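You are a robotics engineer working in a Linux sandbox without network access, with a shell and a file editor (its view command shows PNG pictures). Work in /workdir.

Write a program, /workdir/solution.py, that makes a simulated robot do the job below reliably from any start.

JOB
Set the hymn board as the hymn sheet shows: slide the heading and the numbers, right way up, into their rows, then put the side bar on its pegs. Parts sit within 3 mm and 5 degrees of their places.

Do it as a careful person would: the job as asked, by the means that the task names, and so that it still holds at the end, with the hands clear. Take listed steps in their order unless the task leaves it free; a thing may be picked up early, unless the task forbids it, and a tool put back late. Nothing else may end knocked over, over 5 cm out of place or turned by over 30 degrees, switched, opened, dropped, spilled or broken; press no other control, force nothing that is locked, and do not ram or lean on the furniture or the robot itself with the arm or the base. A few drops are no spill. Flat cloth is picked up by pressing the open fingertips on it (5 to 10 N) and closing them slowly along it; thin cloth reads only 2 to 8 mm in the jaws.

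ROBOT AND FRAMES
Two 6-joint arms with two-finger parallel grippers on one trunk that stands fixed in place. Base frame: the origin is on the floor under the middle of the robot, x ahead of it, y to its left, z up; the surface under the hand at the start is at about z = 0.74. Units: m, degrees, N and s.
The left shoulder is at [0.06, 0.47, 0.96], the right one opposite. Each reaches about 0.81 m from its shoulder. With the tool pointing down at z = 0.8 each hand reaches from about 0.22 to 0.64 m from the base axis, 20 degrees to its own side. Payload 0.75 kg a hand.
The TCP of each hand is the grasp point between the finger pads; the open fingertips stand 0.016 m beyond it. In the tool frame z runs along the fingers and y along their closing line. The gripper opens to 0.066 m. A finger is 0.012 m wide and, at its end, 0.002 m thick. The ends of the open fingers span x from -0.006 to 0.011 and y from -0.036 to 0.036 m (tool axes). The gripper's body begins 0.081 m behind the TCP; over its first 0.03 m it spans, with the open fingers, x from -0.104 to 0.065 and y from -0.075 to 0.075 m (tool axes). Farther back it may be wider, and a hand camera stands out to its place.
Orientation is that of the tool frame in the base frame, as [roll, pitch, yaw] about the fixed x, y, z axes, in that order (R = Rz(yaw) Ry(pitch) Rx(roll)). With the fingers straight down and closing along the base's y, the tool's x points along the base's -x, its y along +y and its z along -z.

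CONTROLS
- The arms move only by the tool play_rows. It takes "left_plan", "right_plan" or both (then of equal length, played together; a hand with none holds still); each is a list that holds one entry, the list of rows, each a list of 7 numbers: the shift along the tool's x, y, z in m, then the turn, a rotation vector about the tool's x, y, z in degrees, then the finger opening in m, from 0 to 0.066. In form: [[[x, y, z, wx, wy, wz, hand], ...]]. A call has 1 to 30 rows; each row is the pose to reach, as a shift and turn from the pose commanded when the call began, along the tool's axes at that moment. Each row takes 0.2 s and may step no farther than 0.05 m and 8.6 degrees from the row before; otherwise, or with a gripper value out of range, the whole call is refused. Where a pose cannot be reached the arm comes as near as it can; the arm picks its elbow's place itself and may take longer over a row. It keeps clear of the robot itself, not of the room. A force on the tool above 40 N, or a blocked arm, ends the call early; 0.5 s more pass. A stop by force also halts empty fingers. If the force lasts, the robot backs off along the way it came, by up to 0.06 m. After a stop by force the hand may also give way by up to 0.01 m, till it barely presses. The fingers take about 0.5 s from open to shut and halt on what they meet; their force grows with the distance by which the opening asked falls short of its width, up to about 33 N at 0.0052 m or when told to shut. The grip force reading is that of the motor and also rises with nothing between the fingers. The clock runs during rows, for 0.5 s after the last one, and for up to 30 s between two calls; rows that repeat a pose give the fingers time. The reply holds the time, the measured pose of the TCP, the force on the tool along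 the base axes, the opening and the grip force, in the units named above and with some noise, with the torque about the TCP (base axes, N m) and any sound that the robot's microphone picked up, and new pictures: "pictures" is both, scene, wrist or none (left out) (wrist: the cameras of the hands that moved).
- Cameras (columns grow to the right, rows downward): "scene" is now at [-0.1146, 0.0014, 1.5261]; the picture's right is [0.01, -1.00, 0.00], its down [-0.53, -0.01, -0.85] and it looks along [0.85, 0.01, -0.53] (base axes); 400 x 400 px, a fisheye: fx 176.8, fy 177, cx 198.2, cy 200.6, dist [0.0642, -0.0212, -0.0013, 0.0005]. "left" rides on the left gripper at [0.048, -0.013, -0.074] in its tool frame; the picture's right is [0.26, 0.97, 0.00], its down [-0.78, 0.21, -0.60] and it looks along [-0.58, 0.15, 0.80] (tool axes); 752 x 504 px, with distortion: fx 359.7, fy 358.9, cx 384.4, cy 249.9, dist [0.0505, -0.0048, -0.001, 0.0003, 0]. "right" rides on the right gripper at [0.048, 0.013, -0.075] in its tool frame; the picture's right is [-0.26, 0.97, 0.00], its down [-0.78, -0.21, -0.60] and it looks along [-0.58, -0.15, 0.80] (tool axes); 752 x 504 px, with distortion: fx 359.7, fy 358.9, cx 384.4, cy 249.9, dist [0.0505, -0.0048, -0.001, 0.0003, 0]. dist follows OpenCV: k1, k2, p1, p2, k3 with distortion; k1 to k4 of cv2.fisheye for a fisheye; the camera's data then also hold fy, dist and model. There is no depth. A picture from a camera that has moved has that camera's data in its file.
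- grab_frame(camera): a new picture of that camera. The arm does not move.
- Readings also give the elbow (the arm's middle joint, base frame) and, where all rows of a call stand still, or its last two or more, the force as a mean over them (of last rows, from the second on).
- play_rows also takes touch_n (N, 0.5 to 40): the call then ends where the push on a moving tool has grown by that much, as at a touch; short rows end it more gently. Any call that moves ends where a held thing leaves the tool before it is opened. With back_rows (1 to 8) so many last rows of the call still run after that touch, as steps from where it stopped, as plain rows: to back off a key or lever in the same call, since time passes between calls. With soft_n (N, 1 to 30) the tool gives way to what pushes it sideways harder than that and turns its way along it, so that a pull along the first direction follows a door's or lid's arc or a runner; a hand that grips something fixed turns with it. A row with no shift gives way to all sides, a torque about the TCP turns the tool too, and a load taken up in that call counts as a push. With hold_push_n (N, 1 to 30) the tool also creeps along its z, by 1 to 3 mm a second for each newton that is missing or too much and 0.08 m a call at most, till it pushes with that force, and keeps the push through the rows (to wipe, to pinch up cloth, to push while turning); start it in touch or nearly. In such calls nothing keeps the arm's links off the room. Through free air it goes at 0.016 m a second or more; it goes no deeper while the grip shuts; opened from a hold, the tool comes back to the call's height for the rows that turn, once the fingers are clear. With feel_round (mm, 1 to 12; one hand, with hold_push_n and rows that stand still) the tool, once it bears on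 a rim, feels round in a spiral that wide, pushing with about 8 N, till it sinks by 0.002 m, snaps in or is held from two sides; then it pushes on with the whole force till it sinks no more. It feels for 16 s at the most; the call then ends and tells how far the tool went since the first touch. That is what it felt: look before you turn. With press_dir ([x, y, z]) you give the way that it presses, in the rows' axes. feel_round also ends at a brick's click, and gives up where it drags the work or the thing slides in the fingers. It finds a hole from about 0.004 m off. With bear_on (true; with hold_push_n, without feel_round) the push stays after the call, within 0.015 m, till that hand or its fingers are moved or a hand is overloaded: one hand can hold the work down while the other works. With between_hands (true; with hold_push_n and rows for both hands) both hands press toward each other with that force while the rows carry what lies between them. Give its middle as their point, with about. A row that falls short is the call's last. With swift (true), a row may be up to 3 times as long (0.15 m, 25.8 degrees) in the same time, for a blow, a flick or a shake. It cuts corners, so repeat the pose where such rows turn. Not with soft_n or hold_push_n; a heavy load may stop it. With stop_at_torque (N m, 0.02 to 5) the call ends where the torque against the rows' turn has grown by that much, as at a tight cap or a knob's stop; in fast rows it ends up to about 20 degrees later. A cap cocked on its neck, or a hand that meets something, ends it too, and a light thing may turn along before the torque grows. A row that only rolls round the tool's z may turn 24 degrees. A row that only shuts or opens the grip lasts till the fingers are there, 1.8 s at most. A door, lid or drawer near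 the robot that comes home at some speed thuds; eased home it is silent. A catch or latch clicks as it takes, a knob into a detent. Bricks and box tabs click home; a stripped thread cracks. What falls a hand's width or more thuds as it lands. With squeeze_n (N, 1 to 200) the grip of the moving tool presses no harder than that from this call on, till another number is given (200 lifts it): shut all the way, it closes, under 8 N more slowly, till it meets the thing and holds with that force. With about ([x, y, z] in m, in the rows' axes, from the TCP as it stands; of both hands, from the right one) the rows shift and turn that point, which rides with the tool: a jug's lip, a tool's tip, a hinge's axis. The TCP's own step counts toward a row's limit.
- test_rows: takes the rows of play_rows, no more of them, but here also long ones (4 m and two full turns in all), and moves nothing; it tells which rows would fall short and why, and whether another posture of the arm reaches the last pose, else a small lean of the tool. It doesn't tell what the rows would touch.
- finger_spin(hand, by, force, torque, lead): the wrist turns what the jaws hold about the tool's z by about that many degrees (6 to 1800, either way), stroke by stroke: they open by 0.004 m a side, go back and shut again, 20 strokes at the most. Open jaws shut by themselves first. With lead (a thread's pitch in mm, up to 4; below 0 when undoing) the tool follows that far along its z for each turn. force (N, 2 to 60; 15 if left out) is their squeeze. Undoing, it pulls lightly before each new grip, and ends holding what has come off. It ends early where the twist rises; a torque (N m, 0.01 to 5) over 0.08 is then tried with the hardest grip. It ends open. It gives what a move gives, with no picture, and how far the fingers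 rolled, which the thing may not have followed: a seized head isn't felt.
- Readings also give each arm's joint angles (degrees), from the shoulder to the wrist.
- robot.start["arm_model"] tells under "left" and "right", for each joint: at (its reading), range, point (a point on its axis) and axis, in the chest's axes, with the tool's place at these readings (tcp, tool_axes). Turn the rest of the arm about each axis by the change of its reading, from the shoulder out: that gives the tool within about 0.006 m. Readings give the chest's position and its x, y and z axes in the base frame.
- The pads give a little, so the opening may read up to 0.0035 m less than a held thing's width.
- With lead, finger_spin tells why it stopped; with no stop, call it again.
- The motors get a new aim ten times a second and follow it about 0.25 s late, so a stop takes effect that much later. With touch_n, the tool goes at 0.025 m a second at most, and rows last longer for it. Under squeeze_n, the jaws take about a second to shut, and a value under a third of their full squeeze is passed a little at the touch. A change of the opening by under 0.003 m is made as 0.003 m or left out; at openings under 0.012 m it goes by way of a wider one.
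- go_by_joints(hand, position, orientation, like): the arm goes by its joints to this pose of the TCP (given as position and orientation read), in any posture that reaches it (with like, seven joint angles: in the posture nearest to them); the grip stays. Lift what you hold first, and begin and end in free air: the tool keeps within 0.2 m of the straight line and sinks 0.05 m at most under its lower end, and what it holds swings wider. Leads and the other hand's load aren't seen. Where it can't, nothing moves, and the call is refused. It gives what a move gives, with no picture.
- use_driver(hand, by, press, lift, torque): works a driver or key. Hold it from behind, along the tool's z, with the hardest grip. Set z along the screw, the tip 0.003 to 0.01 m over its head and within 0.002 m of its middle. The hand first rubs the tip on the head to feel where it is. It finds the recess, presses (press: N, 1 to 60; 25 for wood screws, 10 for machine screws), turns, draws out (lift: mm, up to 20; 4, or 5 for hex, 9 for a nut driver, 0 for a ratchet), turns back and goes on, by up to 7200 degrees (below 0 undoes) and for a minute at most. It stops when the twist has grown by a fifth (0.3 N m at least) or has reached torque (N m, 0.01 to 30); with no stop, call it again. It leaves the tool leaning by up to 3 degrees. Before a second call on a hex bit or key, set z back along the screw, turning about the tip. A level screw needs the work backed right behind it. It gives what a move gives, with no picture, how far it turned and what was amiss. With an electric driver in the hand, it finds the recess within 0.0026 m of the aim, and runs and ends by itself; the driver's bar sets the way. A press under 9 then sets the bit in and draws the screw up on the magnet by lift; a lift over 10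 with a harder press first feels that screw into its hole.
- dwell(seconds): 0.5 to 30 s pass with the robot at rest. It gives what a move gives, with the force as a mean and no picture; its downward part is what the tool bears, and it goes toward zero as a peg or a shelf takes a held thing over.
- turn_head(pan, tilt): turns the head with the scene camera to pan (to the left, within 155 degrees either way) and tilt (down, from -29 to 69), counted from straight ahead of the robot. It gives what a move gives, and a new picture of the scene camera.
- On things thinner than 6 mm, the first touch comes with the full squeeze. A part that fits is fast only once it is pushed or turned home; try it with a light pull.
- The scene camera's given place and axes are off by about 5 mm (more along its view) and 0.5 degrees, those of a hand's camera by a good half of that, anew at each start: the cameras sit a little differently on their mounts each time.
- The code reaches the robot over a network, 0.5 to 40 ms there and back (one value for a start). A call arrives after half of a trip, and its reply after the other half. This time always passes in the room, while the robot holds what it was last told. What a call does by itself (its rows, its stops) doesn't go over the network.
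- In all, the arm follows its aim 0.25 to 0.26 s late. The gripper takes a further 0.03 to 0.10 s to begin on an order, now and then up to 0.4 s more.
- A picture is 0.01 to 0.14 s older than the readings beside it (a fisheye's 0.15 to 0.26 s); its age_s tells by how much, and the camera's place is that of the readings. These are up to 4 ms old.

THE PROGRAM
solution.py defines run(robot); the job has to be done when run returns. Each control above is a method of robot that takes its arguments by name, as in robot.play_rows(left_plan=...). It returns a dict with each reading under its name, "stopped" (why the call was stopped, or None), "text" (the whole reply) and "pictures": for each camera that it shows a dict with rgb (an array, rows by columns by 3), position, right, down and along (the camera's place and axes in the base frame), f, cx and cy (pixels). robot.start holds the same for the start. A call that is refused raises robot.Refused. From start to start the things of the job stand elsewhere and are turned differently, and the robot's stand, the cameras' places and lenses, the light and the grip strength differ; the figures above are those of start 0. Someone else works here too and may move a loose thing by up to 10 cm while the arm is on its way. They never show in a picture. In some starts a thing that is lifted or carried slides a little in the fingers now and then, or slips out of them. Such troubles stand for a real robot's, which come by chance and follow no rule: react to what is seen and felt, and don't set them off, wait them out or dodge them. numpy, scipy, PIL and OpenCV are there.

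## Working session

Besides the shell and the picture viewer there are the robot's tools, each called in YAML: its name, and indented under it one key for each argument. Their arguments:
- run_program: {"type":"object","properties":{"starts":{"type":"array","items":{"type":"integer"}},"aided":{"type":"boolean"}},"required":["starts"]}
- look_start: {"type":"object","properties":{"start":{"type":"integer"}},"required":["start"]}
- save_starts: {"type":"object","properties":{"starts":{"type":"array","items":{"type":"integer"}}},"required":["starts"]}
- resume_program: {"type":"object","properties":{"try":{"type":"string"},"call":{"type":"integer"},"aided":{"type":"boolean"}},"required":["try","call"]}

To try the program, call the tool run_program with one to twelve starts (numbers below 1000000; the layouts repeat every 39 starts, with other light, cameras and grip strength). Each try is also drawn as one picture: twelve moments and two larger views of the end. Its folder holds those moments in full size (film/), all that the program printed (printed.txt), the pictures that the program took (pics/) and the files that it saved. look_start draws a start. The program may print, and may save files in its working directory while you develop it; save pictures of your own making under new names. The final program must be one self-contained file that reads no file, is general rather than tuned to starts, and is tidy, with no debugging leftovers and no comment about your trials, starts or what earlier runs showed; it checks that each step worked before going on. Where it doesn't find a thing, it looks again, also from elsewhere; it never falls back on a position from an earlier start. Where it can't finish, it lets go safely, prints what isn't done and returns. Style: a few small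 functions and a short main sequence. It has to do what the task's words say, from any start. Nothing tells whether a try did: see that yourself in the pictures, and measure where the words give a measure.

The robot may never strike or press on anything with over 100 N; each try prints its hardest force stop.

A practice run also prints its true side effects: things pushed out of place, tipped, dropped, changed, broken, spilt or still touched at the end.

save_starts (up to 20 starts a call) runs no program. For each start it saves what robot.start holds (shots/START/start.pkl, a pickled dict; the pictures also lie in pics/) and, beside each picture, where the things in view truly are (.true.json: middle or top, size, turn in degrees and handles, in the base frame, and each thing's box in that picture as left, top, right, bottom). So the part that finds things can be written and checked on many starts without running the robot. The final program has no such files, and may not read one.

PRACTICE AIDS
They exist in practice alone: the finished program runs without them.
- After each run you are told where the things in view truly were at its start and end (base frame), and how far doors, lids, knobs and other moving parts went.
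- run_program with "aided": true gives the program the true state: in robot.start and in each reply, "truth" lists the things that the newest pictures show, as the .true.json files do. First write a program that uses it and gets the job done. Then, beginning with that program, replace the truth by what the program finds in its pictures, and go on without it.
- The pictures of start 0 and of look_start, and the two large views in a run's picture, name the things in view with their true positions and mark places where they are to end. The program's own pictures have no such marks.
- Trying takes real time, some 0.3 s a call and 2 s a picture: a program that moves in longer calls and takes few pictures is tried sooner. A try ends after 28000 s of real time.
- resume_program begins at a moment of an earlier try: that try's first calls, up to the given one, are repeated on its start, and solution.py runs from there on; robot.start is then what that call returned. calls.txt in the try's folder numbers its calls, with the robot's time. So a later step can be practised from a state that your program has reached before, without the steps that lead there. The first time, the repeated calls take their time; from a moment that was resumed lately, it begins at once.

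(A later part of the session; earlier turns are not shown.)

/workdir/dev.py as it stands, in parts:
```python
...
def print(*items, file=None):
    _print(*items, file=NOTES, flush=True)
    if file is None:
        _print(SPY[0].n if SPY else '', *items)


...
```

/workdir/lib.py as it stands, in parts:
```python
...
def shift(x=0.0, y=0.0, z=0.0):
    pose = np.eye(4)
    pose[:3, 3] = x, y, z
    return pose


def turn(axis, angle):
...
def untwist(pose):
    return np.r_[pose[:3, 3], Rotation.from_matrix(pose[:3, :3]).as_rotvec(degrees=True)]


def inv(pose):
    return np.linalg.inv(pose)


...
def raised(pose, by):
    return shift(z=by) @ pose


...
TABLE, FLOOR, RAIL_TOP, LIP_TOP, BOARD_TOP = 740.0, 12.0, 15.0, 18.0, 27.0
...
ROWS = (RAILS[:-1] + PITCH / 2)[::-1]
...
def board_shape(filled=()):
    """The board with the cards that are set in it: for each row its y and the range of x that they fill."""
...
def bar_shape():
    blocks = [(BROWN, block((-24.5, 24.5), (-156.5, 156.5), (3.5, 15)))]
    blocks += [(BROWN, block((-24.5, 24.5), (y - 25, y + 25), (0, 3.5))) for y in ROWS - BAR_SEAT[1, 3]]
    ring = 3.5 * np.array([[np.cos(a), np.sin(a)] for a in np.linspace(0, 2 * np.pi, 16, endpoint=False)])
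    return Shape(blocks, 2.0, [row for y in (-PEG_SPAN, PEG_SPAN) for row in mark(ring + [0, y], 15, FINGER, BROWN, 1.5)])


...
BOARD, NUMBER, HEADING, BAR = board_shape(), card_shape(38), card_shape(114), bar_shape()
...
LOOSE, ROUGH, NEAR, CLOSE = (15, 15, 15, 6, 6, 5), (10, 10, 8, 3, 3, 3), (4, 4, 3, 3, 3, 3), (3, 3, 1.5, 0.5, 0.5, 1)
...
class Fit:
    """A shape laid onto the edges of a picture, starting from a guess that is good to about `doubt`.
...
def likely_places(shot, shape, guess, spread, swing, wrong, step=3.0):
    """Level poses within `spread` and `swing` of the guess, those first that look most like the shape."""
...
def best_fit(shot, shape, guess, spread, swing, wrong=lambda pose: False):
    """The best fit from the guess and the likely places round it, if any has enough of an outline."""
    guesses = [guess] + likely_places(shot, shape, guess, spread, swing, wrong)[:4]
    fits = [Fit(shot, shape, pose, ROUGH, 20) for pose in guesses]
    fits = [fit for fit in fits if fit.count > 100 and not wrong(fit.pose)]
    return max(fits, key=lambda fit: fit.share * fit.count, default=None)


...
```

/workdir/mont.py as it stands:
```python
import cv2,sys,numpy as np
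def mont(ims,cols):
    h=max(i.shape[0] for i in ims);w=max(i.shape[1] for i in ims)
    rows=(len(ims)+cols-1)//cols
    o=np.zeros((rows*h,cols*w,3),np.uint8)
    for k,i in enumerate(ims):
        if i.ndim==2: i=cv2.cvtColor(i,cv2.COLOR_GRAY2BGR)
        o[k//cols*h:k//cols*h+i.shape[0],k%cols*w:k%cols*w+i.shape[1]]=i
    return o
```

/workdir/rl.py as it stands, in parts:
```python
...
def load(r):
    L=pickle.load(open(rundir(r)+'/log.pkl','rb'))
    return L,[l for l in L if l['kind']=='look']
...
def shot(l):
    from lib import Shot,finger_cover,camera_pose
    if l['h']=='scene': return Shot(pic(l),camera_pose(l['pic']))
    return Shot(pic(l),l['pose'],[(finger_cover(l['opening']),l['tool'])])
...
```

```bash
cd /workdir && cat src/f_plan.py src/g_steps.py src/h_main.py
```

```text
# ---------------------------------------------------------------- choosing hands and grips

# How awkward each lean of the hand is: leaning back, its camera sees the work ever more from the side.
LEANS = {20: 0.0, 12: 0.1, 26: 0.1, 31: 0.3, 4: 0.2, -4: 0.4, -12: 0.7, -20: 1.0, -28: 1.5, -36: 2.2, -42: 3.0}
UPRIGHT = {0: 0.0, 10: 0.1, -10: 0.3, 20: 0.5, -20: 1.0}
RELAY_COST = 2.5

# The tool in the part's frame before and after the fingers shut, and whether the part can be set with that grip.
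Grip = namedtuple("Grip", "cost pick hold sets")
# A part's poses on the board: for a last look, for the aim, and down into its place; how near it has to come to the
# aim and to the last pose; and how much lower its left end hangs, till that meets the board and it swivels level.
Way = namedtuple("Way", "poses within arrived dip", defaults=[0])


def grips_for(shape):
    if shape is BAR:
        holds = [(cost + max(lean, 0) / 40, turn("z", heading) @ grip_on(0, lean, -15, 0, 7))
                 for lean, cost in LEANS.items() for heading in (90, -90)]
        return [Grip(cost, hold, hold, True) for cost, hold in holds]
    if shape is HEADING:
        return [Grip(cost + abs(skew) / 18, shift(x) @ turn("z", skew) @ grip_on(heading, lean),
                     grip_on(heading, lean, x), heading == 0) for lean, cost in LEANS.items()
                for heading, x in ((0, 15), (0, 30), (0, 46), (180, 15), (180, -20)) for skew in (0, -18)]
    return [Grip(cost + 0.3 * (heading % 180 == 0), grip_on(heading, lean), grip_on(heading, lean), heading % 180 != 0)
            for lean, cost in LEANS.items() for heading in (0, 90, 180, 270)]


def way_in(shape, row):
    if shape is BAR:
        poses = [shift(x, 0, z) @ BAR_SEAT for x, z in ((40, 42), (0.3, 15), (0.3, -3), (5, -4), (1, -4))]
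        return Way(poses, (0.5, 0.5, 1.5), (5, 4, 6.7))
    if shape is HEADING:
        poses = [shift(x, row, FLOOR + z) for x, z in ((125, 32), (123, 18), (123, 10), (104, -1))]
        return Way(poses, (2.0, 0.6, 1.5), (8, 1.4, 6), 14)
    return Way([shift(81, row, FLOOR + z) for z in (18, 4, -1.5)], (1.5, 0.5, 1.5), (7, 1.3, 6))


def dipped(hold, way):
    """The hold on the heading once it has swivelled level."""
    x = apply(hold, [3, 0, TIP_Z])[0]
    return shift(x) @ turn("y", -np.degrees(way.dip / (x + HEADING.size[0] / 2))) @ shift(-x) @ hold


def supported(scene, pose, margin=0):
    """Whether the table is known to lie under a pose: as it did under the board's near end at first."""
    return pose[0, 3] > scene.origin[0, 3] - 160 + margin


def relays(scene, board, shape):
    """Places on top of the board's lips where a part can be left for the other hand, or for another grip."""
    if shape is BAR:
        places = [shift(x, BAR_SEAT[1, 3] + y * PITCH, LIP_TOP) for x in (-15, 10, 35) for y in (-1.5, -0.5, 0.5, 1.5)]
    else:
        places = [shift(x, y, LIP_TOP) @ turn("z", angle) for y in np.minimum(RAILS[1:], RAILS[-1] - 1.5)
                  for x in ((-20, 10, 38) if shape is NUMBER else (5, 20)) for angle in (0, 180)]
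    return [place for place in places if supported(scene, board @ place)]


def entry_costs(scene, grips, board, way):
    """For each hand and grip, how awkward it is to bring the part down its way."""
    def cost(arm, grip):
        return grip.cost + arm.strain(*(board @ pose @ dipped(grip.hold, way) for pose in way.poses[1:]))

    return np.array([[1.5 * cost(arm, grip) if grip.sets else np.inf for grip in grips] for arm in scene.arms])


def next_leg(scene, board, part, way):
    """The cost of the best route to the part's place, and the hand, grip and way for its first leg."""
    grips = grips_for(part.shape)
    here = np.array([[grip.cost + arm.strain(part.pose @ grip.pick) for grip in grips] for arm in scene.arms])
    there = entry_costs(scene, grips, board, way)
    routes = [((here + there).min(), here + there, way)]
    for place in relays(scene, board, part.shape) if routes[0][0] > here.min() + RELAY_COST + there.min() else ():
        stop = np.array([[grip.cost + arm.strain(board @ place @ grip.hold) for grip in grips] for arm in scene.arms])
        cost = (here + stop).min() + RELAY_COST + (stop + there).min()
        routes.append((cost, here + stop, Way([raised(place, z) for z in (20, 5, -1.5)], (2.5, 2.5, 2), (8, 4, 6))))
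    cost, first, way = min(routes, key=lambda route: route[0])
    arm, grip = np.unravel_index(first.argmin(), first.shape)
    return cost, scene.arms[arm], grips[grip], way


def best_stroke(scene, start, end, leans=LEANS):
    """The cost, hand and posture for moving two fingertips, set along x, from one pose to another."""
    hands = [(cost, grip_on(heading, lean)) for lean, cost in leans.items() for heading in (90, -90)]
    return min(((cost + arm.strain(start @ hand, end @ hand), arm, hand) for arm in scene.arms for cost, hand in hands),
               key=lambda stroke: stroke[0])


def pusher(x, row, opening):
    """Fingertips that push a row: the right one behind the card's edge, while the left one rides on its face."""
    return shift(x, row, FLOOR + 1.1) @ turn("y", np.degrees(1.9 / opening)) @ shift(-opening / 2)


def best_push(scene, board, row, edge, stop):
    """The cost, hand, posture, opening and end for pushing a card's right edge to `stop`, or part of that way."""
    opening, stop = (62, EDGE - 14) if edge > EDGE else (23, stop)
    start = board @ pusher(edge + 4, row, opening)
    pushes = [(*best_stroke(scene, start, board @ pusher(end, row, opening)), opening, end)
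              for end in (stop, stop + 25, stop + 45) if end < max(edge - 12, stop + 1)]
    return min(pushes, key=lambda push: push[0] + (push[4] - stop) / 30)


def place_to_work(scene, card, row):
    """Where the board has to lie for a row to be in easy reach: where it is, or nearer than at first."""
    def cost(board):
        edges = way.poses[-1][0, 3] + card.shape.size[0] / 2, 70
        return max(entry_costs(scene, grips_for(card.shape), board, way).min(),
                   *(best_push(scene, board, row, edge, 45)[0] for edge in edges))

    way, places, best = way_in(card.shape, row), [], (np.inf, scene.board)
    for pull in range(0, 151, 15):
        board = scene.origin @ shift(0, -np.sign(scene.origin[0, 1]) * pull)
        places.append((cost(shift(8) @ board) + 0.7 + (pull / 110) ** 2, board))
    for effort, board in sorted([(cost(scene.board), scene.board)] + places, key=lambda place: place[0]):
        if effort < best[0] and supported(scene, board @ shift(0, row), 8 * (board is not scene.board)):
            effort += max(0, next_leg(scene, board, card, way)[0] - 7)
            best = (effort, board) if effort < best[0] else best
    return best[1]


def crowded(scene, heading, numbers):
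    """Whether the heading's right end would come down on loose numbers, as it sticks out of its row."""
    end = place_to_work(scene, heading, ROWS[0]) @ shift(HEADING.size[0] + 20, ROWS[0])
    return any(np.all(np.abs(inv(end) @ card.pose)[:2, 3] < (70, 72)) for card in numbers)


# ---------------------------------------------------------------- steps

def on_board(scene, part):
    return inv(scene.board) @ part.pose


def over_board(scene, part):
    return np.all(np.abs(on_board(scene, part)[:2, 3]) < (EDGE + 15, 180))


def right_edge(scene, card):
    return on_board(scene, card)[0, 3] + card.shape.size[0] / 2


def observe(scene, arm, part=None, need_board=True):
    """Measures the part, and the board if the hand is over it, in one picture."""
    shot, loose = arm.look(), part and arm.asked > 0
    remember(scene, part)
    if np.all(np.abs(apply(inv(scene.board), arm.pose[:3, 3])[:2]) < (190, 210)):
        fit = fit_round(shot, scene.model, scene.board, CLOSE, 10, 0.65, [(part.shape, part.pose)] if part else [])
        note("  board", fit.share, fit.count, fit.pose, untwist(inv(scene.board) @ fit.pose))
        if fit.share > 0.45 and fit.count > (25 if need_board else 60):
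            if loose:
                part.pose = fit.pose @ on_board(scene, part)
            scene.board = fit.pose
        elif need_board:
            raise Trouble("the board is not where it was")
    if part:
        fit, outline = part.fit(shot, part.pose, NEAR, 10, [(scene.model, raised(scene.board, -2))])
        note("  part", outline.share, fit.share, fit.count, inv(scene.board) @ fit.pose, untwist(inv(part.pose) @ fit.pose), untwist(inv(fit.pose) @ outline.pose))
        if part.face is not None: note("  face", read_face(shot, fit.pose) @ part.face)
        if fit.share < 0.55 or (loose and not part.shows_at(shot, fit.pose)):
            raise Trouble("a part is not where it was")
        part.pose = fit.pose
        if loose and part.shape is not BAR and outline.share > part.learnt and not over_board(scene, part):
            part.pose, part.learnt = outline.pose, outline.share
            part.learn(shot)


def check_hold(scene, arm, part, hold, need_board=False):
    """Measures how the part sits in the fingers now."""
    part.pose = arm.pose @ inv(hold)
    observe(scene, arm, part, need_board)
    return inv(part.pose) @ arm.pose


def take(scene, arm, part, grip):
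    """Looks at the part from close by and closes the fingers on it; gives the tool's pose in the part's frame."""
    width = part.shape.size[:2] @ np.abs(grip.hold[:2, 1])
    arm.asked = 66
    scene.go(arm, raised(part.pose @ grip.pick, 32))
    observe(scene, arm, part, need_board=False)
    arm.grip(min(width + 14, 66))
    arm.move(raised(part.pose @ grip.pick, 1), speed=30)
    ok = arm.settle(raised(part.pose @ grip.pick, -0.3), (1.8, 1.8, 0.7), part.pose, tries=12)
    if not ok:
        arm.relax()
    note("  at", ok, inv(part.pose) @ arm.pose @ inv(grip.pick))
    arm.grip(0, squeeze_n={NUMBER: 8, HEADING: 20, BAR: 30}[part.shape])
    note("  shut", arm.opening, inv(part.pose) @ arm.pose @ inv(grip.pick))
    if abs(arm.opening - width) > 4:
        raise Trouble("the fingers missed the part")
    return grip.hold @ inv(part.pose @ grip.pick) @ arm.pose


def let_go(arm):
    """Opens the fingers a little, lifts them clear and opens them fully."""
    if arm.asked == 0:
        arm.grip(min(arm.opening + 7, 66))
    arm.slide(raised(arm.pose, 32), speed=50)
    arm.grip(66)


def put(scene, arm, part, hold, way):
    """Brings the held part down its way; lifts it and aims anew if it has not gone in."""
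    points = [[0, y, 0] for y in (-PEG_SPAN, PEG_SPAN)] if part.shape is BAR else [[19 - part.shape.size[0] / 2, 0, 0]]
    look, aim, *strokes = way.poses

    def hand(pose):
        return scene.board @ pose @ dipped(hold, way)

    def off(pose, now):
        return np.abs(apply(inv(scene.board) @ now, points) - apply(pose, points)).max(0)

    scene.go(arm, hand(look))
    for _ in range(6):
        hold = check_hold(scene, arm, part, hold, need_board=True)
        if np.isinf(arm.strain(*map(hand, way.poses[1:]))):
            raise Trouble("the part has turned between the fingers")
        arm.slide(hand(raised(aim, 14)), hand(raised(aim, 1)), speed=25)
        ok = arm.settle(hand(aim), way.within, scene.board, apply(inv(dipped(hold, way)), points))
        note("  aim", ok, inv(scene.board @ aim) @ arm.pose @ inv(dipped(hold, way)))
        if np.all(off(aim, arm.pose @ inv(dipped(hold, way))) < 1.5 * np.array(way.within)):
            for pose in strokes:
                arm.slide(hand(pose), speed=12)
                note("  down", inv(scene.board @ pose) @ arm.pose @ inv(dipped(hold, way)), arm.force)
            hold = check_hold(scene, arm, part, dipped(hold, way))
            note("  miss", off(strokes[-1], part.pose))
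            if np.all(off(strokes[-1], part.pose) < way.arrived):
                let_go(arm)
                return observe(scene, arm, part, need_board=False)
            arm.slide(*(scene.board @ pose @ hold for pose in way.poses[-2:0:-1]), speed=25)
        arm.slide(scene.board @ raised(aim, 14) @ hold, hand(look), speed=40)
    raise Trouble("the part does not go in")


def carry(scene, part, way):
    """Takes the part one leg farther; if that fails while the hand still holds it, puts it back."""
    cost, arm, grip, leg = next_leg(scene, scene.board, part, way)
    note("carry", part.shape.size[0], cost, arm.name, tool_angles(grip.pick), grip.hold[:2, 3], leg.poses[-1])
    if np.isinf(cost):
        raise Trouble("no hand can bring the part to its place")
    hold, source = take(scene, arm, part, grip), arm.pose
    try:
        arm.move(raised(source, 35), speed=60)
        put(scene, arm, part, check_hold(scene, arm, part, hold), leg)
    except Trouble:
        if arm.asked == 0:
            arm.grip(0)
            part.pose = arm.pose @ inv(hold)
        if arm.asked == 0 and arm.opening > 30:
            arm.travel(raised(source, 25))
            arm.slide(source, speed=15)
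            part.pose = source @ inv(hold)
        raise


def push(scene, card, row, stop):
    """Pushes a card that lies between the rails to the left, at most until its right edge is at `stop`."""
    cost, arm, hand, opening, end = best_push(scene, scene.board, row, right_edge(scene, card), stop)
    note("push", cost, arm.name, tool_angles(hand), opening, end)
    if np.isinf(cost):
        raise Trouble("no hand can push this row")

    def fingers(x, z):
        return raised(scene.board @ pusher(x, row, opening) @ hand, z)

    scene.go(arm, fingers(right_edge(scene, card) + 4, 25))
    observe(scene, arm, card)
    start = right_edge(scene, card) + 4
    arm.grip(opening)
    arm.move(fingers(start, 6), speed=30)
    arm.settle(fingers(start, 6), (1.5, 2.5, 2.5), scene.board)
    arm.slide(fingers(start, -3.5), speed=15)
    note("  press", inv(fingers(start, 0) @ inv(hand)) @ arm.pose @ inv(hand), arm.force, arm.opening)
    arm.slide(fingers(end, -3.5), speed=30)
    note("  pushed", inv(fingers(end, 0) @ inv(hand)) @ arm.pose @ inv(hand), arm.force)
    edge = apply(inv(scene.board) @ arm.pose @ inv(hand), [opening / 2, 0, 0])[0]
    card.pose = scene.board @ shift(edge - card.shape.size[0] / 2, row, FLOOR)
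    let_go(arm)
    observe(scene, arm, card)


def shift_board(scene, goal):
    """Slides the board along the table, with two fingertips set behind a rail."""
    for _ in range(4):
        travel = goal[:3, 3] - scene.board[:3, 3]
        if abs(travel @ scene.board[:3, 1]) < 12:
            return
        strokes = []
        for row in ROWS:
            hook = shift(-8, row + 9 * np.sign(travel @ scene.board[:3, 1]), (RAIL_TOP if row in scene.filled else FLOOR) - 5)
            start, end = scene.board @ hook, shift(*4 * unit(travel[:2])) @ levelled(goal, scene.board[2, 3]) @ hook
            if supported(scene, start) and supported(scene, end):
                cost, arm, hand = best_stroke(scene, start, shift(*25 * unit(travel[:2])) @ end, UPRIGHT)
                strokes.append((cost + 2 * (row in scene.filled), arm, hook @ hand, end @ hand))
        cost, arm, hook, end = min(strokes, key=lambda stroke: stroke[0], default=[np.inf] * 4)
        if np.isinf(cost):
            raise Trouble("no hand can shift the board")
        note("shift", travel, cost, arm.name, hook)
        scene.go(arm, raised(scene.board @ hook, 45))
        observe(scene, arm)
        arm.grip(56)
        arm.move(raised(scene.board @ hook, 14), speed=40)
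        arm.slide(scene.board @ hook, speed=15)
        start = arm.pose
        arm.shove(end)
        scene.board = shift(*arm.pose[:2, 3] - start[:2, 3]) @ scene.board
        let_go(arm)
        scene.board = find_again(scene, scene.model, scene.board)
    if abs((goal - scene.board)[:3, 3] @ scene.board[:3, 1]) > 30:
        raise Trouble("the board does not slide")


def free_hands(scene):
    for arm in scene.arms:
        if arm.asked < 66 or arm.pose[2, 3] < TABLE + 60:
            let_go(arm)


def find_anew(scene, part):
    """Frees the hands and finds the board and the part again; looks closely at a part that lies on the board."""
    free_hands(scene)
    if part.shape is BAR:
        part.pose = find_bar(scene, part.pose)
    scene.board = find_again(scene, scene.model, scene.board, cover=[(part.shape, part.pose)])
    if part.shape is not BAR:
        part.pose = find_card(scene, part)
    arm = over_board(scene, part) and scene.hover(part.pose[:3, 3], 160)
    if arm:
        observe(scene, arm, part, need_board=False)


def keep_trying(scene, part, step):
    """Repeats a step until it reports success."""
    lost = False
    for _ in range(18):
        try:
            if lost:
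                find_anew(scene, part)
            lost = False
            if step():
                return
        except Trouble as trouble:
            print("trying again:", trouble)
            note("trouble")
            lost = True
    raise Trouble(f"{'the side bar' if part.shape is BAR else 'a card'} could not be set")


def set_card(scene, card, row):
    """Lays a card between the rails of a row and pushes it in, behind those that are there."""
    total = card.shape.size[0] + np.ptp(scene.filled.get(row, [0]))

    def step():
        x, y, z, *_, yaw = untwist(shift(0, -row, -FLOOR) @ on_board(scene, card))
        edge = right_edge(scene, card)
        if abs(y) > 1.6 or abs(yaw) > 4 or not -4.5 < z < 2.2 or not HOME < x < EDGE + 6:
            if not over_board(scene, card):
                shift_board(scene, place_to_work(scene, card, row))
            carry(scene, card, way_in(card.shape, row))
        elif edge > max(52, HOME + total + 2.4):
            push(scene, card, row, max(45, HOME + total - 8))
        else:
            scene.filled[row] = (edge - total, edge)
            scene.model = board_shape(scene.filled.items())
            note("SET", row, edge)
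            return True

    keep_trying(scene, card, step)


def set_bar(scene):
    """Brings the board back to its first place and puts the side bar on its pegs."""
    bar = Part(BAR, find_bar(scene, None))

    def step():
        holes = [[0, y, 0] for y in (-PEG_SPAN, PEG_SPAN)]
        miss = apply(on_board(scene, bar), holes) - apply(BAR_SEAT, holes)
        if np.abs(miss[:, :2]).max() < 3 and -6 < miss[:, 2].mean() < 2:
            note("SET bar", on_board(scene, bar))
            return True
        if not over_board(scene, bar):
            shift_board(scene, scene.origin)
        carry(scene, bar, way_in(BAR, None))

    keep_trying(scene, bar, step)


# ---------------------------------------------------------------- the job

def set_hymn_board(scene):
    meet_board(scene)
    heading, numbers = collect_cards(scene)
    digits = read_sheet(scene, numbers)
    for arm in scene.arms:
        arm.fence = arm.side * heading.pose[1, 3] + 112 if arm.side * (heading.pose - scene.board)[1, 3] > 0 else np.inf
    heading_waits = crowded(scene, heading, numbers)
    if not heading_waits:
        set_card(scene, heading, ROWS[0])
    for digit, row in zip(digits, np.repeat(ROWS[1:], 3)):
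        card = min(filter(digit.alike, numbers), key=lambda card: next_leg(scene, scene.board, card, way_in(NUMBER, row))[0])
        numbers.remove(card)
        set_card(scene, card, row)
    if heading_waits:
        set_card(scene, heading, ROWS[0])
    set_bar(scene)


def run(robot):
    scene = Scene(robot)
    try:
        for arm in scene.arms:
            arm.sync()
        set_hymn_board(scene)
    except Trouble as trouble:
        print("The job is not done:", trouble)
    free_hands(scene)
    for arm in scene.arms:
        arm.travel(arm.park)
```

```bash
cd /workdir && cat dev.py dev_bar.py lg.sh rl.py vl.py t22.py; ls; ls runs 2>/dev/null | tail -20
```

```text
import pickle, os
np.set_printoptions(suppress=True, linewidth=220, precision=2)
LOG = []
SPY = []
NOTES = open('notes.txt', 'w')
_print = print


def print(*items, file=None):
    _print(*items, file=NOTES, flush=True)
    if file is None:
        _print(SPY[0].n if SPY else '', *items)


def flat(p):
    return np.r_[p[:3, 3], Rotation.from_matrix(p[:3, :3]).as_euler('xyz', degrees=True)]


def note(*items):
    def show(x):
        if isinstance(x, np.ndarray):
            return str((flat(x) if x.shape == (4, 4) else x).round(2 if x.shape != (4, 4) else 1)).replace('  ', ' ').replace('  ', ' ')
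        return f'{x:.2f}' if isinstance(x, float) else str(x)
    print(f'{SPY[0].n if SPY else ""}/{sum(l["kind"] == "look" for l in LOG) - 1}', *map(show, items), file=NOTES)


class Spy:
    def __init__(self, robot):
        self.r, self.start, self.Refused, self.n = robot, robot.start, robot.Refused, 0
        SPY[:] = [self]
        if 'left' not in robot.start.get('pictures', {}) or 'right' not in robot.start['pictures']:
            self.start = dict(robot.dwell(seconds=0.5))
            self.start['pictures'] = {h: robot.grab_frame(camera=h)['pictures'][h] for h in ('left', 'right')}

    def __getattr__(self, name):
        def call(**k):
            r = getattr(self.r, name)(**k)
            self.n += 1
            LOG.append(dict(kind='call', n=self.n, name=name, args=k, r={a: b for a, b in r.items() if a != 'pictures'}))
            if k.get('camera') == 'scene':
                LOG.append(dict(kind='look', tag='scene', h='scene', n=self.n, pic=r['pictures']['scene']))
            return r
        return call


_look = Arm.look
def look(self, tag=''):
    import sys
    s = _look(self)
    LOG.append(dict(kind='look', tag=tag or sys._getframe(1).f_code.co_name, h=self.name, q=self.q, pose=s.pose, tool=self.pose, opening=self.opening, n=self.robot.n, pic=s.lens))
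    return s
Arm.look = look


def dump():
    for l in LOG:
        if l['kind'] == 'look' and 'rgb' in l['pic']:
            l['pic'] = dict(l['pic']); l['pic']['jpg'] = cv2.imencode('.jpg', l['pic'].pop('rgb'), [cv2.IMWRITE_JPEG_QUALITY, 95, cv2.IMWRITE_JPEG_SAMPLING_FACTOR, cv2.IMWRITE_JPEG_SAMPLING_FACTOR_444])[1]
    pickle.dump(LOG, open('log.pkl', 'wb'))


def trace(*items):
    LOG.append(dict(kind='trace', items=items))


def remember(scene, part):
    LOG[-1].update(board=scene.board, filled=dict(scene.filled), part=part and dict(width=part.shape.size[0], pose=part.pose, face=part.face, marks=part.printing.marks.astype(np.float32)))


_run = run
def run(robot):
    try:
        _run(Spy(robot))
    finally:
        dump()


def set_hymn_board(scene):
    global BOARD
    scene.filled = {row: (-58, 56) for row in ROWS}
    BOARD = scene.model = board_shape(scene.filled.items())
    meet_board(scene)
    set_bar(scene)
#!/bin/bash
# lg.sh RUN_START [regex] [from] [to]
f=$(ls -d runs/0*${1%_*}_start${1#*_})/notes.txt; [ -f $f ] || f=${f%notes.txt}printed.txt
grep -v -E "calib|solve| card |face " $f | grep -E "${2:-.}" | awk -v a=${3:-0} -v b=${4:-99999} '{n=$1+0; if(n>0)c=n; if(c>=a&&c<=b)print}' | sed -e 's/  */ /g; s/\[ /[/g; s/ \]/]/g; s/\. / /g; s/\.\]/]/g' | cut -c1-${W:-125}
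import pickle,glob,cv2,numpy as np
def rundir(r):
    r=str(r).split('_'); return glob.glob(f'/workdir/runs/{int(r[0]):03d}_start'+(r[1] if len(r)>1 else '*'))[0]
def load(r):
    L=pickle.load(open(rundir(r)+'/log.pkl','rb'))
    return L,[l for l in L if l['kind']=='look']
def pic(l):
    if 'rgb' not in l['pic']: l['pic']['rgb']=cv2.imdecode(l['pic']['jpg'],cv2.IMREAD_COLOR)
    return l['pic']
def shot(l):
    from lib import Shot,finger_cover,camera_pose
    if l['h']=='scene': return Shot(pic(l),camera_pose(l['pic']))
    return Shot(pic(l),l['pose'],[(finger_cover(l['opening']),l['tool'])])
def state(l):
    import lib
    p=l['part']; part=None
    if p:
        shape={38:lib.NUMBER,114:lib.HEADING,49:lib.BAR}[round(p['width'])]
        part=lib.Part.__new__(lib.Part); part.shape=part.printing=shape; part.pose=p['pose']; part.face=p['face']; part.learnt=2
        if shape is not lib.BAR: part.printing=lib.Shape([(lib.BLACK,shape.corners[0])],np.inf,p['marks'])
    return part,l['board'],lib.board_shape(l['filled'].items())
import cv2,numpy as np,sys
from mont import mont
from rl import *
L,P=load(sys.argv[1])
if len(sys.argv)==2: print([(i,l['tag'],l['n']) for i,l in enumerate(P)]); sys.exit()
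idx=[int(a) for a in sys.argv[2].split(',')]; sc=float(sys.argv[3]) if len(sys.argv)>3 else .6; cols=int(sys.argv[4]) if len(sys.argv)>4 else 3
ims=[]
for i in idx:
    im=cv2.resize((255*(pic(P[i])['rgb'][:,:,::-1]/255.)**.8).astype(np.uint8),(int(752*sc),int(504*sc)),interpolation=cv2.INTER_AREA)
    cv2.putText(im,f"{i} {P[i]['tag']} {P[i]['h'][0]}",(5,18),0,.6,(0,255,0),2); ims.append(im)
cv2.imwrite('v/a.png',mont(ims,cols))
from lib import *
from rl import *
np.set_printoptions(suppress=True,precision=1,linewidth=200)
L,Pp=load('31_7'); sc=[l for l in Pp if l['h']=='scene']
w=lambda pose: not 240 < pose[0, 3] < 740
model=board_shape([(r,(-58,56)) for r in ROWS])
import time; t=time.time()
for sh,sw in ((model,180),(BAR,90)): print([np.r_[p[:2,3],yaw_of(p)] for p in likely_places(shot(sc[-1]),sh,shift(480,0,TABLE),680,sw,w)[:4]],time.time()-t)
l=Pp[213]; s=shot(l); g=shift(472.5,139.6,740)@turn('z',-91.8)
fixed=g@shift(-83.5,-21); f=best_fit(s,BAR,g@shift(83.5,-21),110,45,lambda pose: np.all(np.abs(inv(fixed) @ pose)[:2, 3] < (25, 160))); print(f.share,f.count,untwist(inv(g)@f.pose))
s.cover+=[(BAR,f.pose)]; f=best_fit(s,model,g,110,15); print(f.share,f.count,untwist(inv(g)@f.pose))
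D.pkl
D2.pkl
ba.py
ba2.py
build.sh
cal.py
calls.py
dev.py
dev_bar.py
dev_exp.py
f2.py
fa.txt
fake.py
fake2.py
fb.txt
feas.py
feas2.py
fitboard.py
fitfing.py
geo.py
kin.py
lay.py
lg.sh
lib.py
mont.py
ov.py
pb.pkl
pf.pkl
pics
pl.py
rl.py
runs
shots
solution.py
src
src_v0
src_v1
st.py
start0
t1.py
t10.py
t11.py
t12.py
t13.py
t14.py
t15.py
t2.py
t20.py
t21.py
t22.py
t23.py
t3.py
t4.py
t5.py
t6.py
t7.py
t8.py
t9.py
th.py
tik.py
tik2.py
tik3.py
tik4.py
tik5.py
tik6.py
tj.py
tk.py
tn.py
tn2.py
tob.py
tq.py
truthlib.py
ts.py
v
vl.py
x1.py
x2.py
x3.py
x4.py
x5.py
x6.py
x7.py
x8.py
xlib.py
020_start13
021_start0
022_start0
023_start0
024_start0
025_start1
025_start2
025_start3
025_start4
025_start6
025_start7
026_start7
027_start7
028_start7
029_start7
030_start7
031_start1
031_start3
031_start6
031_start7
```

```bash
cd /workdir && cat > t24.py <<'E'
from lib import *
from rl import *
import time
np.set_printoptions(suppress=True,precision=1,linewidth=200)
L,Pp=load('31_7')
model=board_shape([(r,(-58,56)) for r in ROWS])
print([(i,l['tag'],l['h'][0]) for i,l in enumerate(Pp)][205:])
for i in (213,214):
    l=Pp[i]; s=shot(l); g=shift(472.5,139.6,740)@turn('z',-91.8)
    fixed=g@shift(-83.5,-21)
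    wrong=lambda pose: np.all(np.abs(inv(fixed) @ pose)[:2, 3] < (25, 160))
    for z in (0,12,20,27):
        t=time.time()
        f=best_fit(s,BAR,g@shift(83.5,-21,z),110,45,wrong); print(i,z,f and (round(f.share,2),f.count,untwist(inv(g)@f.pose)),time.time()-t)
    s.cover+=[(BAR,f.pose)]
    for p in [g]+likely_places(s,model,g,110,15,lambda p:False)[:6]:
        f=Fit(s,model,p,ROUGH,20); print('  board',untwist(inv(g)@p),round(f.share,2),f.count,untwist(inv(g)@f.pose))
E
python3 t24.py; python3 vl.py 31_7 213,214 1 2
```

```text
[(205, 'scene', 's'), (206, 'view', 'l'), (207, 'view', 'l'), (208, 'view', 'l'), (209, 'view', 'l'), (210, 'scene', 's'), (211, 'view', 'l'), (212, 'view', 'l'), (213, 'view', 'l'), (214, 'view', 'l'), (215, 'scene', 's'), (216, 'view', 'l'), (217, 'view', 'l'), (218, 'view', 'l'), (219, 'view', 'l'), (220, 'scene', 's'), (221, 'view', 'l'), (222, 'view', 'l')]
213 0 (np.float64(0.54), np.int64(223), array([ 52.9, -28.6,  -6.8,  -0.8,   1. ,   1.9])) 0.4915599822998047
213 12 (np.float64(0.36), np.int64(143), array([ 47.6, -14.8,   6.2,  -4.9,   0.2,   0.2])) 0.5038416385650635
213 20 (np.float64(0.5), np.int64(169), array([95.2, -6.7, 22.1, -2.5, -1.4,  0.8])) 0.508620023727417
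213 27 (np.float64(0.53), np.int64(185), array([95. , -9.9, 22.7, -2.4,  0.6,  0.9])) 0.4752018451690674
  board [ 0.  0.  0.  0.  0. -0.] 0.35 224 [-6.4 -2.5  1.3  0.3 -1.1  1.2]
  board [21.3 -4.9  0.   0.   0.   3. ] 0.6 293 [22.7 -1.7  1.6  0.1 -0.5  0.9]
  board [35.6 -5.6  0.   0.   0.  -9. ] 0.16 96 [35.1 -0.2  0.1  0.5 -0.4 -5.8]
  board [19.4 31.1  0.   0.   0.   3. ] 0.17 77 [20.3 26.5  7.6 -0.5 -1.8  2.1]
  board [32.1 -3.8  0.   0.   0.  15. ] 0.15 74 [29.5 -1.1 -3.5  0.5 -0.3 14.3]
  board [33.3 29.7  0.   0.   0.  -6. ] 0.12 64 [35.3 27.8  2.5 -0.9  0.8 -5.7]
  board [95.7 -8.   0.   0.   0.  -3. ] 0.2 112 [89.5 -3.1  2.4  0.3 -0.9 -2. ]
214 0 (np.float64(0.56), np.int64(231), array([ 52.3, -18. ,  -9.2,  -1.1,  -1.6,   1.8])) 0.49296069145202637
214 12 (np.float64(0.71), np.int64(271), array([ 96.2, -11.2,  19.3,  -1.6,  -1.1,   1.5])) 0.4904906749725342
214 20 (np.float64(0.66), np.int64(252), array([93.9, -7.7, 23.4, -2.7,  2.4,  0.9])) 0.49519848823547363
214 27 (np.float64(0.66), np.int64(252), array([93.9, -7.9, 23.4, -2.5,  2.4,  1. ])) 0.49270033836364746
  board [ 0.  0.  0.  0.  0. -0.] 0.36 266 [-7.3 -3.3  1.9 -0.1  0.   1.8]
  board [18.1 -2.1  0.   0.   0.   3. ] 0.62 365 [17.8 -2.4  1.5  0.1 -0.6  0.9]
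  board [32.5 -6.4  0.   0.   0.  -6. ] 0.2 124 [29.2 -2.3  0.7 -0.2 -0.3 -2.8]
  board [48.2 -3.5  0.   0.   0.   3. ] 0.41 284 [48.6 -2.1  0.2 -0.6  1.1  1.5]
  board [ 47.6  -7.    0.    0.    0.  -12. ] 0.12 91 [ 47.2  -4.5  -3.7   1.1   1.5 -10.8]
  board [30.6  0.4  0.   0.   0.  12. ] 0.17 126 [27.1  1.5 -0.9 -0.2  2.6  9. ]
  board [95.7 -8.   0.   0.   0.  -3. ] 0.2 128 [93.3 -5.9 -4.6 -1.1  0.9 -4. ]
```

View /workdir/v/a.png

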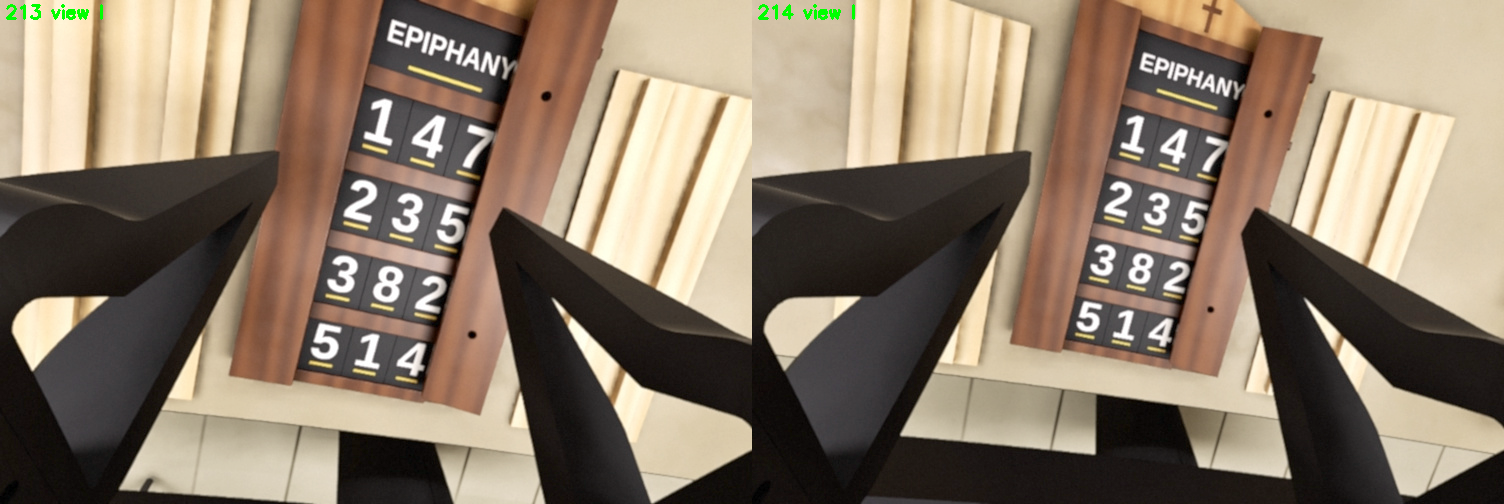

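```bash
cd /workdir && python3 - <<'E'
import re
p='src/b_shapes.py'; s=open(p).read()
s=s.replace("np.linspace(0, 2 * np.pi, 16, endpoint=False)","np.linspace(0, 2 * np.pi, 48, endpoint=False)")
open(p,'w').write(s)
p='src/e_survey.py'; s=open(p).read()
s=s.replace("""    guesses = [guess] + likely_places(shot, shape, guess, spread, swing, wrong)[:4]
""","""    levels = [guess, raised(guess, LIP_TOP + 3)] if shape is BAR else [guess]
    guesses = [pose for level in levels for pose in [level] + likely_places(shot, shape, level, spread, swing, wrong)[:4]]
""")
open(p,'w').write(s)
E
./build.sh dev.py; cat > t24.py <<'E'
from lib import *
from rl import *
import time
np.set_printoptions(suppress=True,precision=1,linewidth=200)
L,Pp=load('31_7')
model=board_shape([(r,(-58,56)) for r in ROWS])
for i in (206,207,208,209,211,212,213,214):
    l=Pp[i]; s=shot(l); g=shift(472.5,139.6,740)@turn('z',-91.8)
    fixed=g@shift(-83.5,-21)
    wrong=lambda pose: np.all(np.abs(inv(fixed) @ pose)[:2, 3] < (25, 160))
    f=best_fit(s,BAR,g@shift(83.5,-21,0),110,45,wrong); print(i,f and (round(f.share,2),f.count,untwist(inv(g)@f.pose)))
    if f:
        s.cover+=[(BAR,f.pose)]
        f=best_fit(s,model,g,110,15); print('    ',f and (round(f.share,2),f.count,untwist(inv(g)@f.pose)))
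E
python3 t24.py; W=170 ./lg.sh 31_7 . 480 760 | head -90
```

```text
206 (np.float64(0.53), np.int64(198), array([ 57.6, -25.2,  -8.4,  -3.2,  -1.3,   0.5]))
     (np.float64(0.32), np.int64(223), array([-8.5, -2.4,  3.1,  1.2, -3.4,  2.1]))
207 (np.float64(0.52), np.int64(219), array([ 56.3, -26.9, -11. ,  -2.5,  -0.6,   1.1]))
     (np.float64(0.35), np.int64(278), array([-9.5, -3.2,  1.6, -0.1, -2.4,  2.3]))
208 (np.float64(0.52), np.int64(206), array([96.1, -7.6, 20.2, -1.8, -0.5,  1.2]))
     (np.float64(0.58), np.int64(283), array([21.9, -2.2,  1.4,  0.2, -1. ,  1.1]))
209 (np.float64(0.56), np.int64(226), array([95.2, 21.7, 18.5, -0.8,  1.3,  1.9]))
     (np.float64(0.61), np.int64(392), array([18.1, -2.4,  0.4, -0.1, -1.3,  1.1]))
211 (np.float64(0.66), np.int64(159), array([ 97.6, -12.3,  20.7,  -1.4,   2.8,   1.5]))
     (np.float64(0.37), np.int64(216), array([-9.1, -3. ,  3.5,  0.7, -0. ,  2.2]))
212 (np.float64(0.73), np.int64(209), array([96. , -8.5, 21.3, -1.4,  4.7,  1.5]))
     (np.float64(0.81), np.int64(446), array([23.2, -2.3,  0.6, -0.2, -0.7,  0.8]))
213 (np.float64(0.48), np.int64(229), array([ 52.9, -28.5,  -6.9,  -0.9,   0.9,   1.9]))
     (np.float64(0.36), np.int64(310), array([22.5, -1.7,  1.4,  0. , -0.8,  1. ]))
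214 (np.float64(0.55), np.int64(245), array([93.8, -7.9, 23.8, -2.4,  0.8,  1.1]))
     (np.float64(0.61), np.int64(363), array([17.7, -2.4,  1.4,  0.1, -0.9,  1. ]))
480/116 board 0.70 87 [479.7 132.9 739.7 -0.1 -0.3 -89.9] [1.03 0.97 0.32 -0.07 -0.03 -0.1]
480/116 part 0.80 0.97 251 [80.1 -145.2 27.8 -0.5 0.3 0.2] [-0.18 -0.15 -0.29 -0.56 0.26 -0.06] [0.05 0.19 0.28 -0.02 -0.12 0.01]
486/116 aim True [-0.9 0.2 1.4 0.1 0.6 -0.3]
487/116 down [-0.3 0.5 1.4 0.2 0.2 -0.2] [-4 -11.2 4.1]
488/117 board 0.65 71 [480.4 132.5 739.2 -0.3 -0.5 -90.1] [0.4 0.68 -0.53 -0.24 -0.16 -0.24]
488/117 part 0.64 0.97 251 [80.6 -142.5 11.9 0.4 0.3 -0.2] [-0.08 0.18 0.03 0.22 0.11 -0.02] [0.42 1.28 1.75 -3.8 -1.91 1.13]
488/117 miss [0.41 0.68 1.43]
492/118 board 0.75 152 [479.6 132.9 739.9 -0.3 -0.2 -89.8] [-0.02 -0.1 0.15 -0.21 0.14 0.08]
492/118 part 0.68 0.98 254 [80.6 -142.8 11.2 0.6 -0.2 -0.3] [-0.01 -0.24 -0.69 0.2 -0.57 -0.08] [0.09 0.11 0.92 -1.12 -1.99 0.14]
492/118 push 0.10 left [90 -12 -0] 23 47.00
495/119 board 0.71 107 [478.9 133.1 738.4 -0.4 -0.3 -90.1] [-0.2 -0.74 -1.5 -0.1 -0.14 -0.31]
495/119 part 0.71 0.93 240 [80.5 -142.5 13.1 2.1 0.5 0] [-0.06 0.26 1.83 1.46 0.75 0.3] [0.21 0.65 0.66 -5.64 -3.97 1.1]
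498/119 press [1.8 0.3 -0.3 0.2 -0.3 0.1] [-4.1 6.6 7] 23.90
499/119 pushed [8.2 -1.7 1.4 0.5 -1 -0.5] [3.7 -10.5 -2.3]
502/120 board 0.54 126 [479 133.5 738.6 -0.5 -0.3 -90.1] [-0.42 0.12 0.24 -0.08 0.05 0.03]
502/120 part 0.86 0.94 243 [37.5 -142.6 13.6 3.2 0.1 0.3] [1.15 0.6 1.62 3.23 0.11 0.27] [-0.32 -0.11 -0.77 -1.92 0.32 -0.17]
502/120 SET -143.20 56.48
508/122 find [455.4 455.1 740 0 0 84] 0.82 285 [468.9 465.8 739.2 0.3 0.5 83.2]
508/122 carry 49.00 1.79 left [-90 4 -0] [0 17.46] [83.5 -21.2 9 0 0 0]
511/123 part 0.96 0.98 219 [-332.1 -11.7 2.7 0.4 0.1 -6.6] [0.26 -0.86 0.62 0.27 0.25 0.14] [0 -0.15 -0.01 0.04 -0.02 -0.01]
514/123 at True [-0.8 0.2 -0.1 -0.1 0.2 -0]
515/123 shut 48.80 [-0.7 0.2 -0.1 -0.1 0.2 -0]
517/124 part 0.90 0.90 187 [-333.2 -12.4 35 0.4 0.5 -6.5] [-0.29 0.24 -0.75 0.51 0.33 0.04] [-0 0.03 -0 -0.01 0.01 0]
trying again: the left arm did not get where it was sent
524/124 trouble
530/125 find [479 133.5 740 0 0 -90.1] 0.70 585 [479.2 131.4 739.8 -0.3 -0.6 -90]
532/126 find [468 465.6 740 0 0 -96.7] 0.88 336 [468.8 466.2 739 -0.3 0.1 -96.6]
532/126 carry 49.00 1.78 left [-90 4 -0] [0 17.46] [83.5 -21.2 9 0 0 0]
535/127 part 1.00 1.00 223 [-334.6 -11.4 3.6 0.1 0.5 -6.4] [0.19 -0.75 0.73 0.2 -0.34 0.14] [0 -0.01 0.01 -0 -0.03 -0]
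539/127 at True [-0.4 -0.5 -0.8 -0.1 -0.1 0]
540/127 shut 48.80 [-0.4 -0.5 -0.8 -0.1 -0.1 0]
542/128 part 0.89 0.90 186 [-334.7 -12.7 36.3 0.2 0.6 -6.2] [-0.13 -0.06 -0.24 0.26 0.09 -0.03] [-0.01 0.07 -0.02 0 0.06 0]
544/129 board 0.62 135 [476.5 131.8 740.4 -0.3 -0.1 -89.6] [-0.41 -2.67 0.61 -0.01 0.53 0.46]
544/129 part 0.93 0.93 194 [122.3 -23.8 59.6 0.8 -1.3 -0.5] [0.32 0.13 -0.06 0.15 -0.05 -0.11] [0 0.02 0.01 -0 -0.01 0]
548/129 aim True [0.1 0.2 0.8 0 -0 0.2]
549/129 down [-0.5 1.3 6.5 0.2 -0.1 -0] [-4.3 4.5 10.2]
550/130 board 0.60 70 [478 132.2 740.9 -0.3 -0.3 -89.9] [-0.35 1.48 0.54 -0.07 -0.16 -0.32]
550/130 part 0.93 0.95 195 [83.2 -20.5 15.5 1.8 -0.1 -0.1] [0.18 -0.66 -0.03 1.63 0.04 -0.09] [0 -0.02 -0 0 -0.01 -0]
550/130 miss [0.47 0.7 9.43]
553/131 board 0.60 135 [478.3 131.3 739.7 -0.1 -0.2 -89.6] [0.61 1.81 -0.75 0.13 -0.13 -0.05]
553/131 part 0.90 0.90 187 [117.4 -32 62.8 0.6 -0.2 0] [0.27 0.58 0.01 0.21 0.11 -0.02] [0.01 -0.05 0.02 -0 -0.06 -0]
562/131 aim True [0.1 -0.5 -0.4 0.2 -0.1 0.1]
563/131 down [-0.1 0.5 2.4 0.2 0 -0.3] [-14.2 15.4 5.7]
564/132 board 0.57 67 [479.1 132.2 740.3 -0.2 -0.3 -89.9] [-0.93 0.79 0.66 -0.07 -0.09 -0.23]
564/132 part 0.93 0.94 195 [83.6 -21.8 12.2 0.2 0.1 -0.3] [0.17 -1.1 0.75 0.08 0.06 0.01] [0.01 -0.04 0.02 -0 -0.03 0]
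564/132 miss [0.52 0.63 3.56]
568/133 board 0.54 121 [478.6 131.6 741.7 -0.9 -0.2 -90] [-0.35 0.23 2.05 -0.73 0.09 -0.35]
568/133 part 0.96 0.96 218 [84.2 -21.9 9.9 0.9 0 0.1] [0.61 -0.04 -2.26 0.63 -0.07 0.36] [-0 -0.01 -0.01 0.01 0.02 -0]
568/133 carry 49.00 1.00 left [90 -12 -0] [-0 -20.32] [83.5 -21.2 9 0 0 0]
571/134 board 0.64 91 [478 131.6 741.2 -0.4 0 -89.9] [0.04 -0.61 -0.54 0.47 0.17 0.05]
571/134 part 0.97 0.98 227 [82.2 -19.7 11.1 0.5 -0.2 -0] [-2 2.15 1.15 -0.33 -0.23 -0.12] [-0.01 0.04 0.03 -0 0.03 -0]
573/134 at True [-1.2 0.1 -0.2 -0 -0 0.3]
574/134 shut 48.80 [-0.5 -0.2 -0.1 0.1 -0 0.2]
576/135 board 0.76 37 [477.7 131.6 742.3 -0.2 -0.1 -89.7] [-0 -0.23 1.16 0.17 -0.07 0.19]
576/135 part 0.95 0.96 161 [80.9 -21.8 42.6 -0.5 0.6 -0.1] [-1.05 -0.61 -0.38 -0.84 0.64 -0.15] [0.01 -0.07 -0.02 0.04 -0.09 0.02]
578/136 board 0.90 56 [476.7 133.8 740.7 -0 0.2 -89.8] [-2.21 -1.21 -0.52 0.38 0.22 0.18]
578/136 part 0.88 0.86 147 [129.3 -22.7 56.6 -0.7 -0.5 -0.1] [-0.06 -0.35 -0.3 -0.07 -0.39 0.05] [0.03 -0.04 -0.04 -0.01 -0.11 -0]
599/136 aim True [-0.2 -0.3 0.1 0 0.2 0.2]
600/136 down [-0.8 0.4 6.4 0.1 0.5 -0.2] [-6.1 5.2 13.5]
601/137 board 0.62 13 [478.6 133.8 741.2 0.1 0.2 -89.7] [-0 1.86 0.49 0.11 -0.07 0.1]
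601/137 part 0.92 0.94 161 [82.1 -19.8 16.4 0.7 1.3 -0.2] [-0.67 0.96 1.03 0.64 0.77 0] [-0.08 0.17 0.13 -0.01 0.39 -0.01]
601/137 miss [1.81 1.38 8.59]
604/138 board 0.83 57 [475.4 135.4 741.2 0 0.3 -90.3] [-1.66 -1.32 0.51 0.06 0.03 -0.55]
604/138 part 0.80 0.84 149 [129.9 -18.3 55.5 1.3 -0 1] [-0.12 0.04 0.83 1.6 -0.08 -0.05] [0.02 -0.27 -0.75 -0.38 -0.37 0.05]
620/138 aim True [0 0 -0 -0 0.1 0.1]
621/138 down [-0.9 0.7 2.6 -0.1 0.2 -0.2] [0.6 -0.1 4.1]
622/139 board 0.78 29 [477.7 135.1 741.3 0.1 0.3 -90.8] [0.31 2.28 0.1 0.07 -0.01 -0.53]
622/139 part 0.95 0.95 169 [82 -19.5 11.6 -0.1 0.5 -0.4] [-0.55 0.91 -0.02 -0.08 0.33 -0.16] [0 -0.01 -0.02 -0 -0.03 0]
622/139 miss [2.07 1.66 2.83]
625/140 board 0.83 52 [475.3 135.8 741.2 0.1 0.3 -90.5] [-0.37 -0.12 0.02 0.08 0.05 -0.16]
625/140 part 0.63 0.94 155 [128.1 -21.7 54.8 -3.6 -0.5 0.1] [-0.28 -0.76 -0.88 -3.44 -0.54 -0.27] [0.15 0.12 1.15 0.76 -0.03 -0.1]
631/140 aim True [0.1 0.2 -0.8 0.2 0.1 -0.1]
632/140 down [-0.9 0.4 6.5 0.3 0.4 -0.3] [-3.7 3.4 13]
633/141 board 0.59 13 [476.9 135.8 741.4 0.2 0.3 -90.6] [-0 1.61 0.23 0.06 -0.03 -0.1]
633/141 part 0.96 0.98 161 [82 -20.3 16.1 0.7 1.2 -0.2] [-0.67 0.55 0.56 0.38 0.86 0.09] [-0.07 0.14 0.12 0 0.35 -0]
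633/141 miss [1.86 0.92 8.15]
636/142 board 0.91 64 [473.5 138 741.4 0.2 0.4 -91.4] [-2.16 -1.8 0.23 0.05 0.1 -0.88]
636/142 part 0.91 0.91 157 [130.6 -18.2 55.5 1.3 0.1 1.3] [-0.44 -0.13 -0.48 1.43 0.13 0] [0.09 -0.15 -0.14 -0.02 -0.37 -0]
641/142 aim True [-0.4 -0.3 -1.1 -0.1 0.1 0]
642/142 down [-0.9 0.7 6.5 -0 0.3 -0.2] [-7.4 8.4 13.4]
643/143 board 0.55 11 [475.1 137.9 741.5 0.2 0.4 -91.3] [-0 1.61 0.05 0 -0.02 0.07]
643/143 part 0.98 0.97 167 [82.1 -20 16.1 0.6 0.8 -0.1] [-0.5 0.53 0.63 0.64 0.52 0.12] [-0.04 0.05 0.08 0 0.21 -0]
643/143 miss [1.56 1.23 8.15]
646/144 board 0.86 55 [472.6 139.4 741.6 0.2 0.5 -91.8] [-1.42 -0.91 0.19 0.01 0.07 -0.46]
646/144 part 0.90 0.91 161 [130.2 -19.8 54.6 0.2 0 0.8] [-0.13 -0.02 -0.76 0.51 -0.1 -0.03] [0.02 -0.06 -0.04 0.01 -0.06 -0]
653/144 aim True [-0.1 0.3 0.7 0 0.3 0]
654/144 down [-0.5 1.3 4.2 0.2 0.3 -0.2] [-0.2 0.3 13.6]
655/145 board 0.82 41 [474.3 139.5 741.6 0.2 0.5 -91.8] [-0.18 1.63 -0.03 0.05 -0.01 0.03]
655/145 part 0.96 0.97 173 [82.4 -19.4 14.4 1 -0.5 -0.2] [-0.57 0.53 1.21 0.78 -0.78 0.02] [-0.09 0.15 0.15 0 0.46 -0]
655/145 miss [1.33 1.84 7]
```

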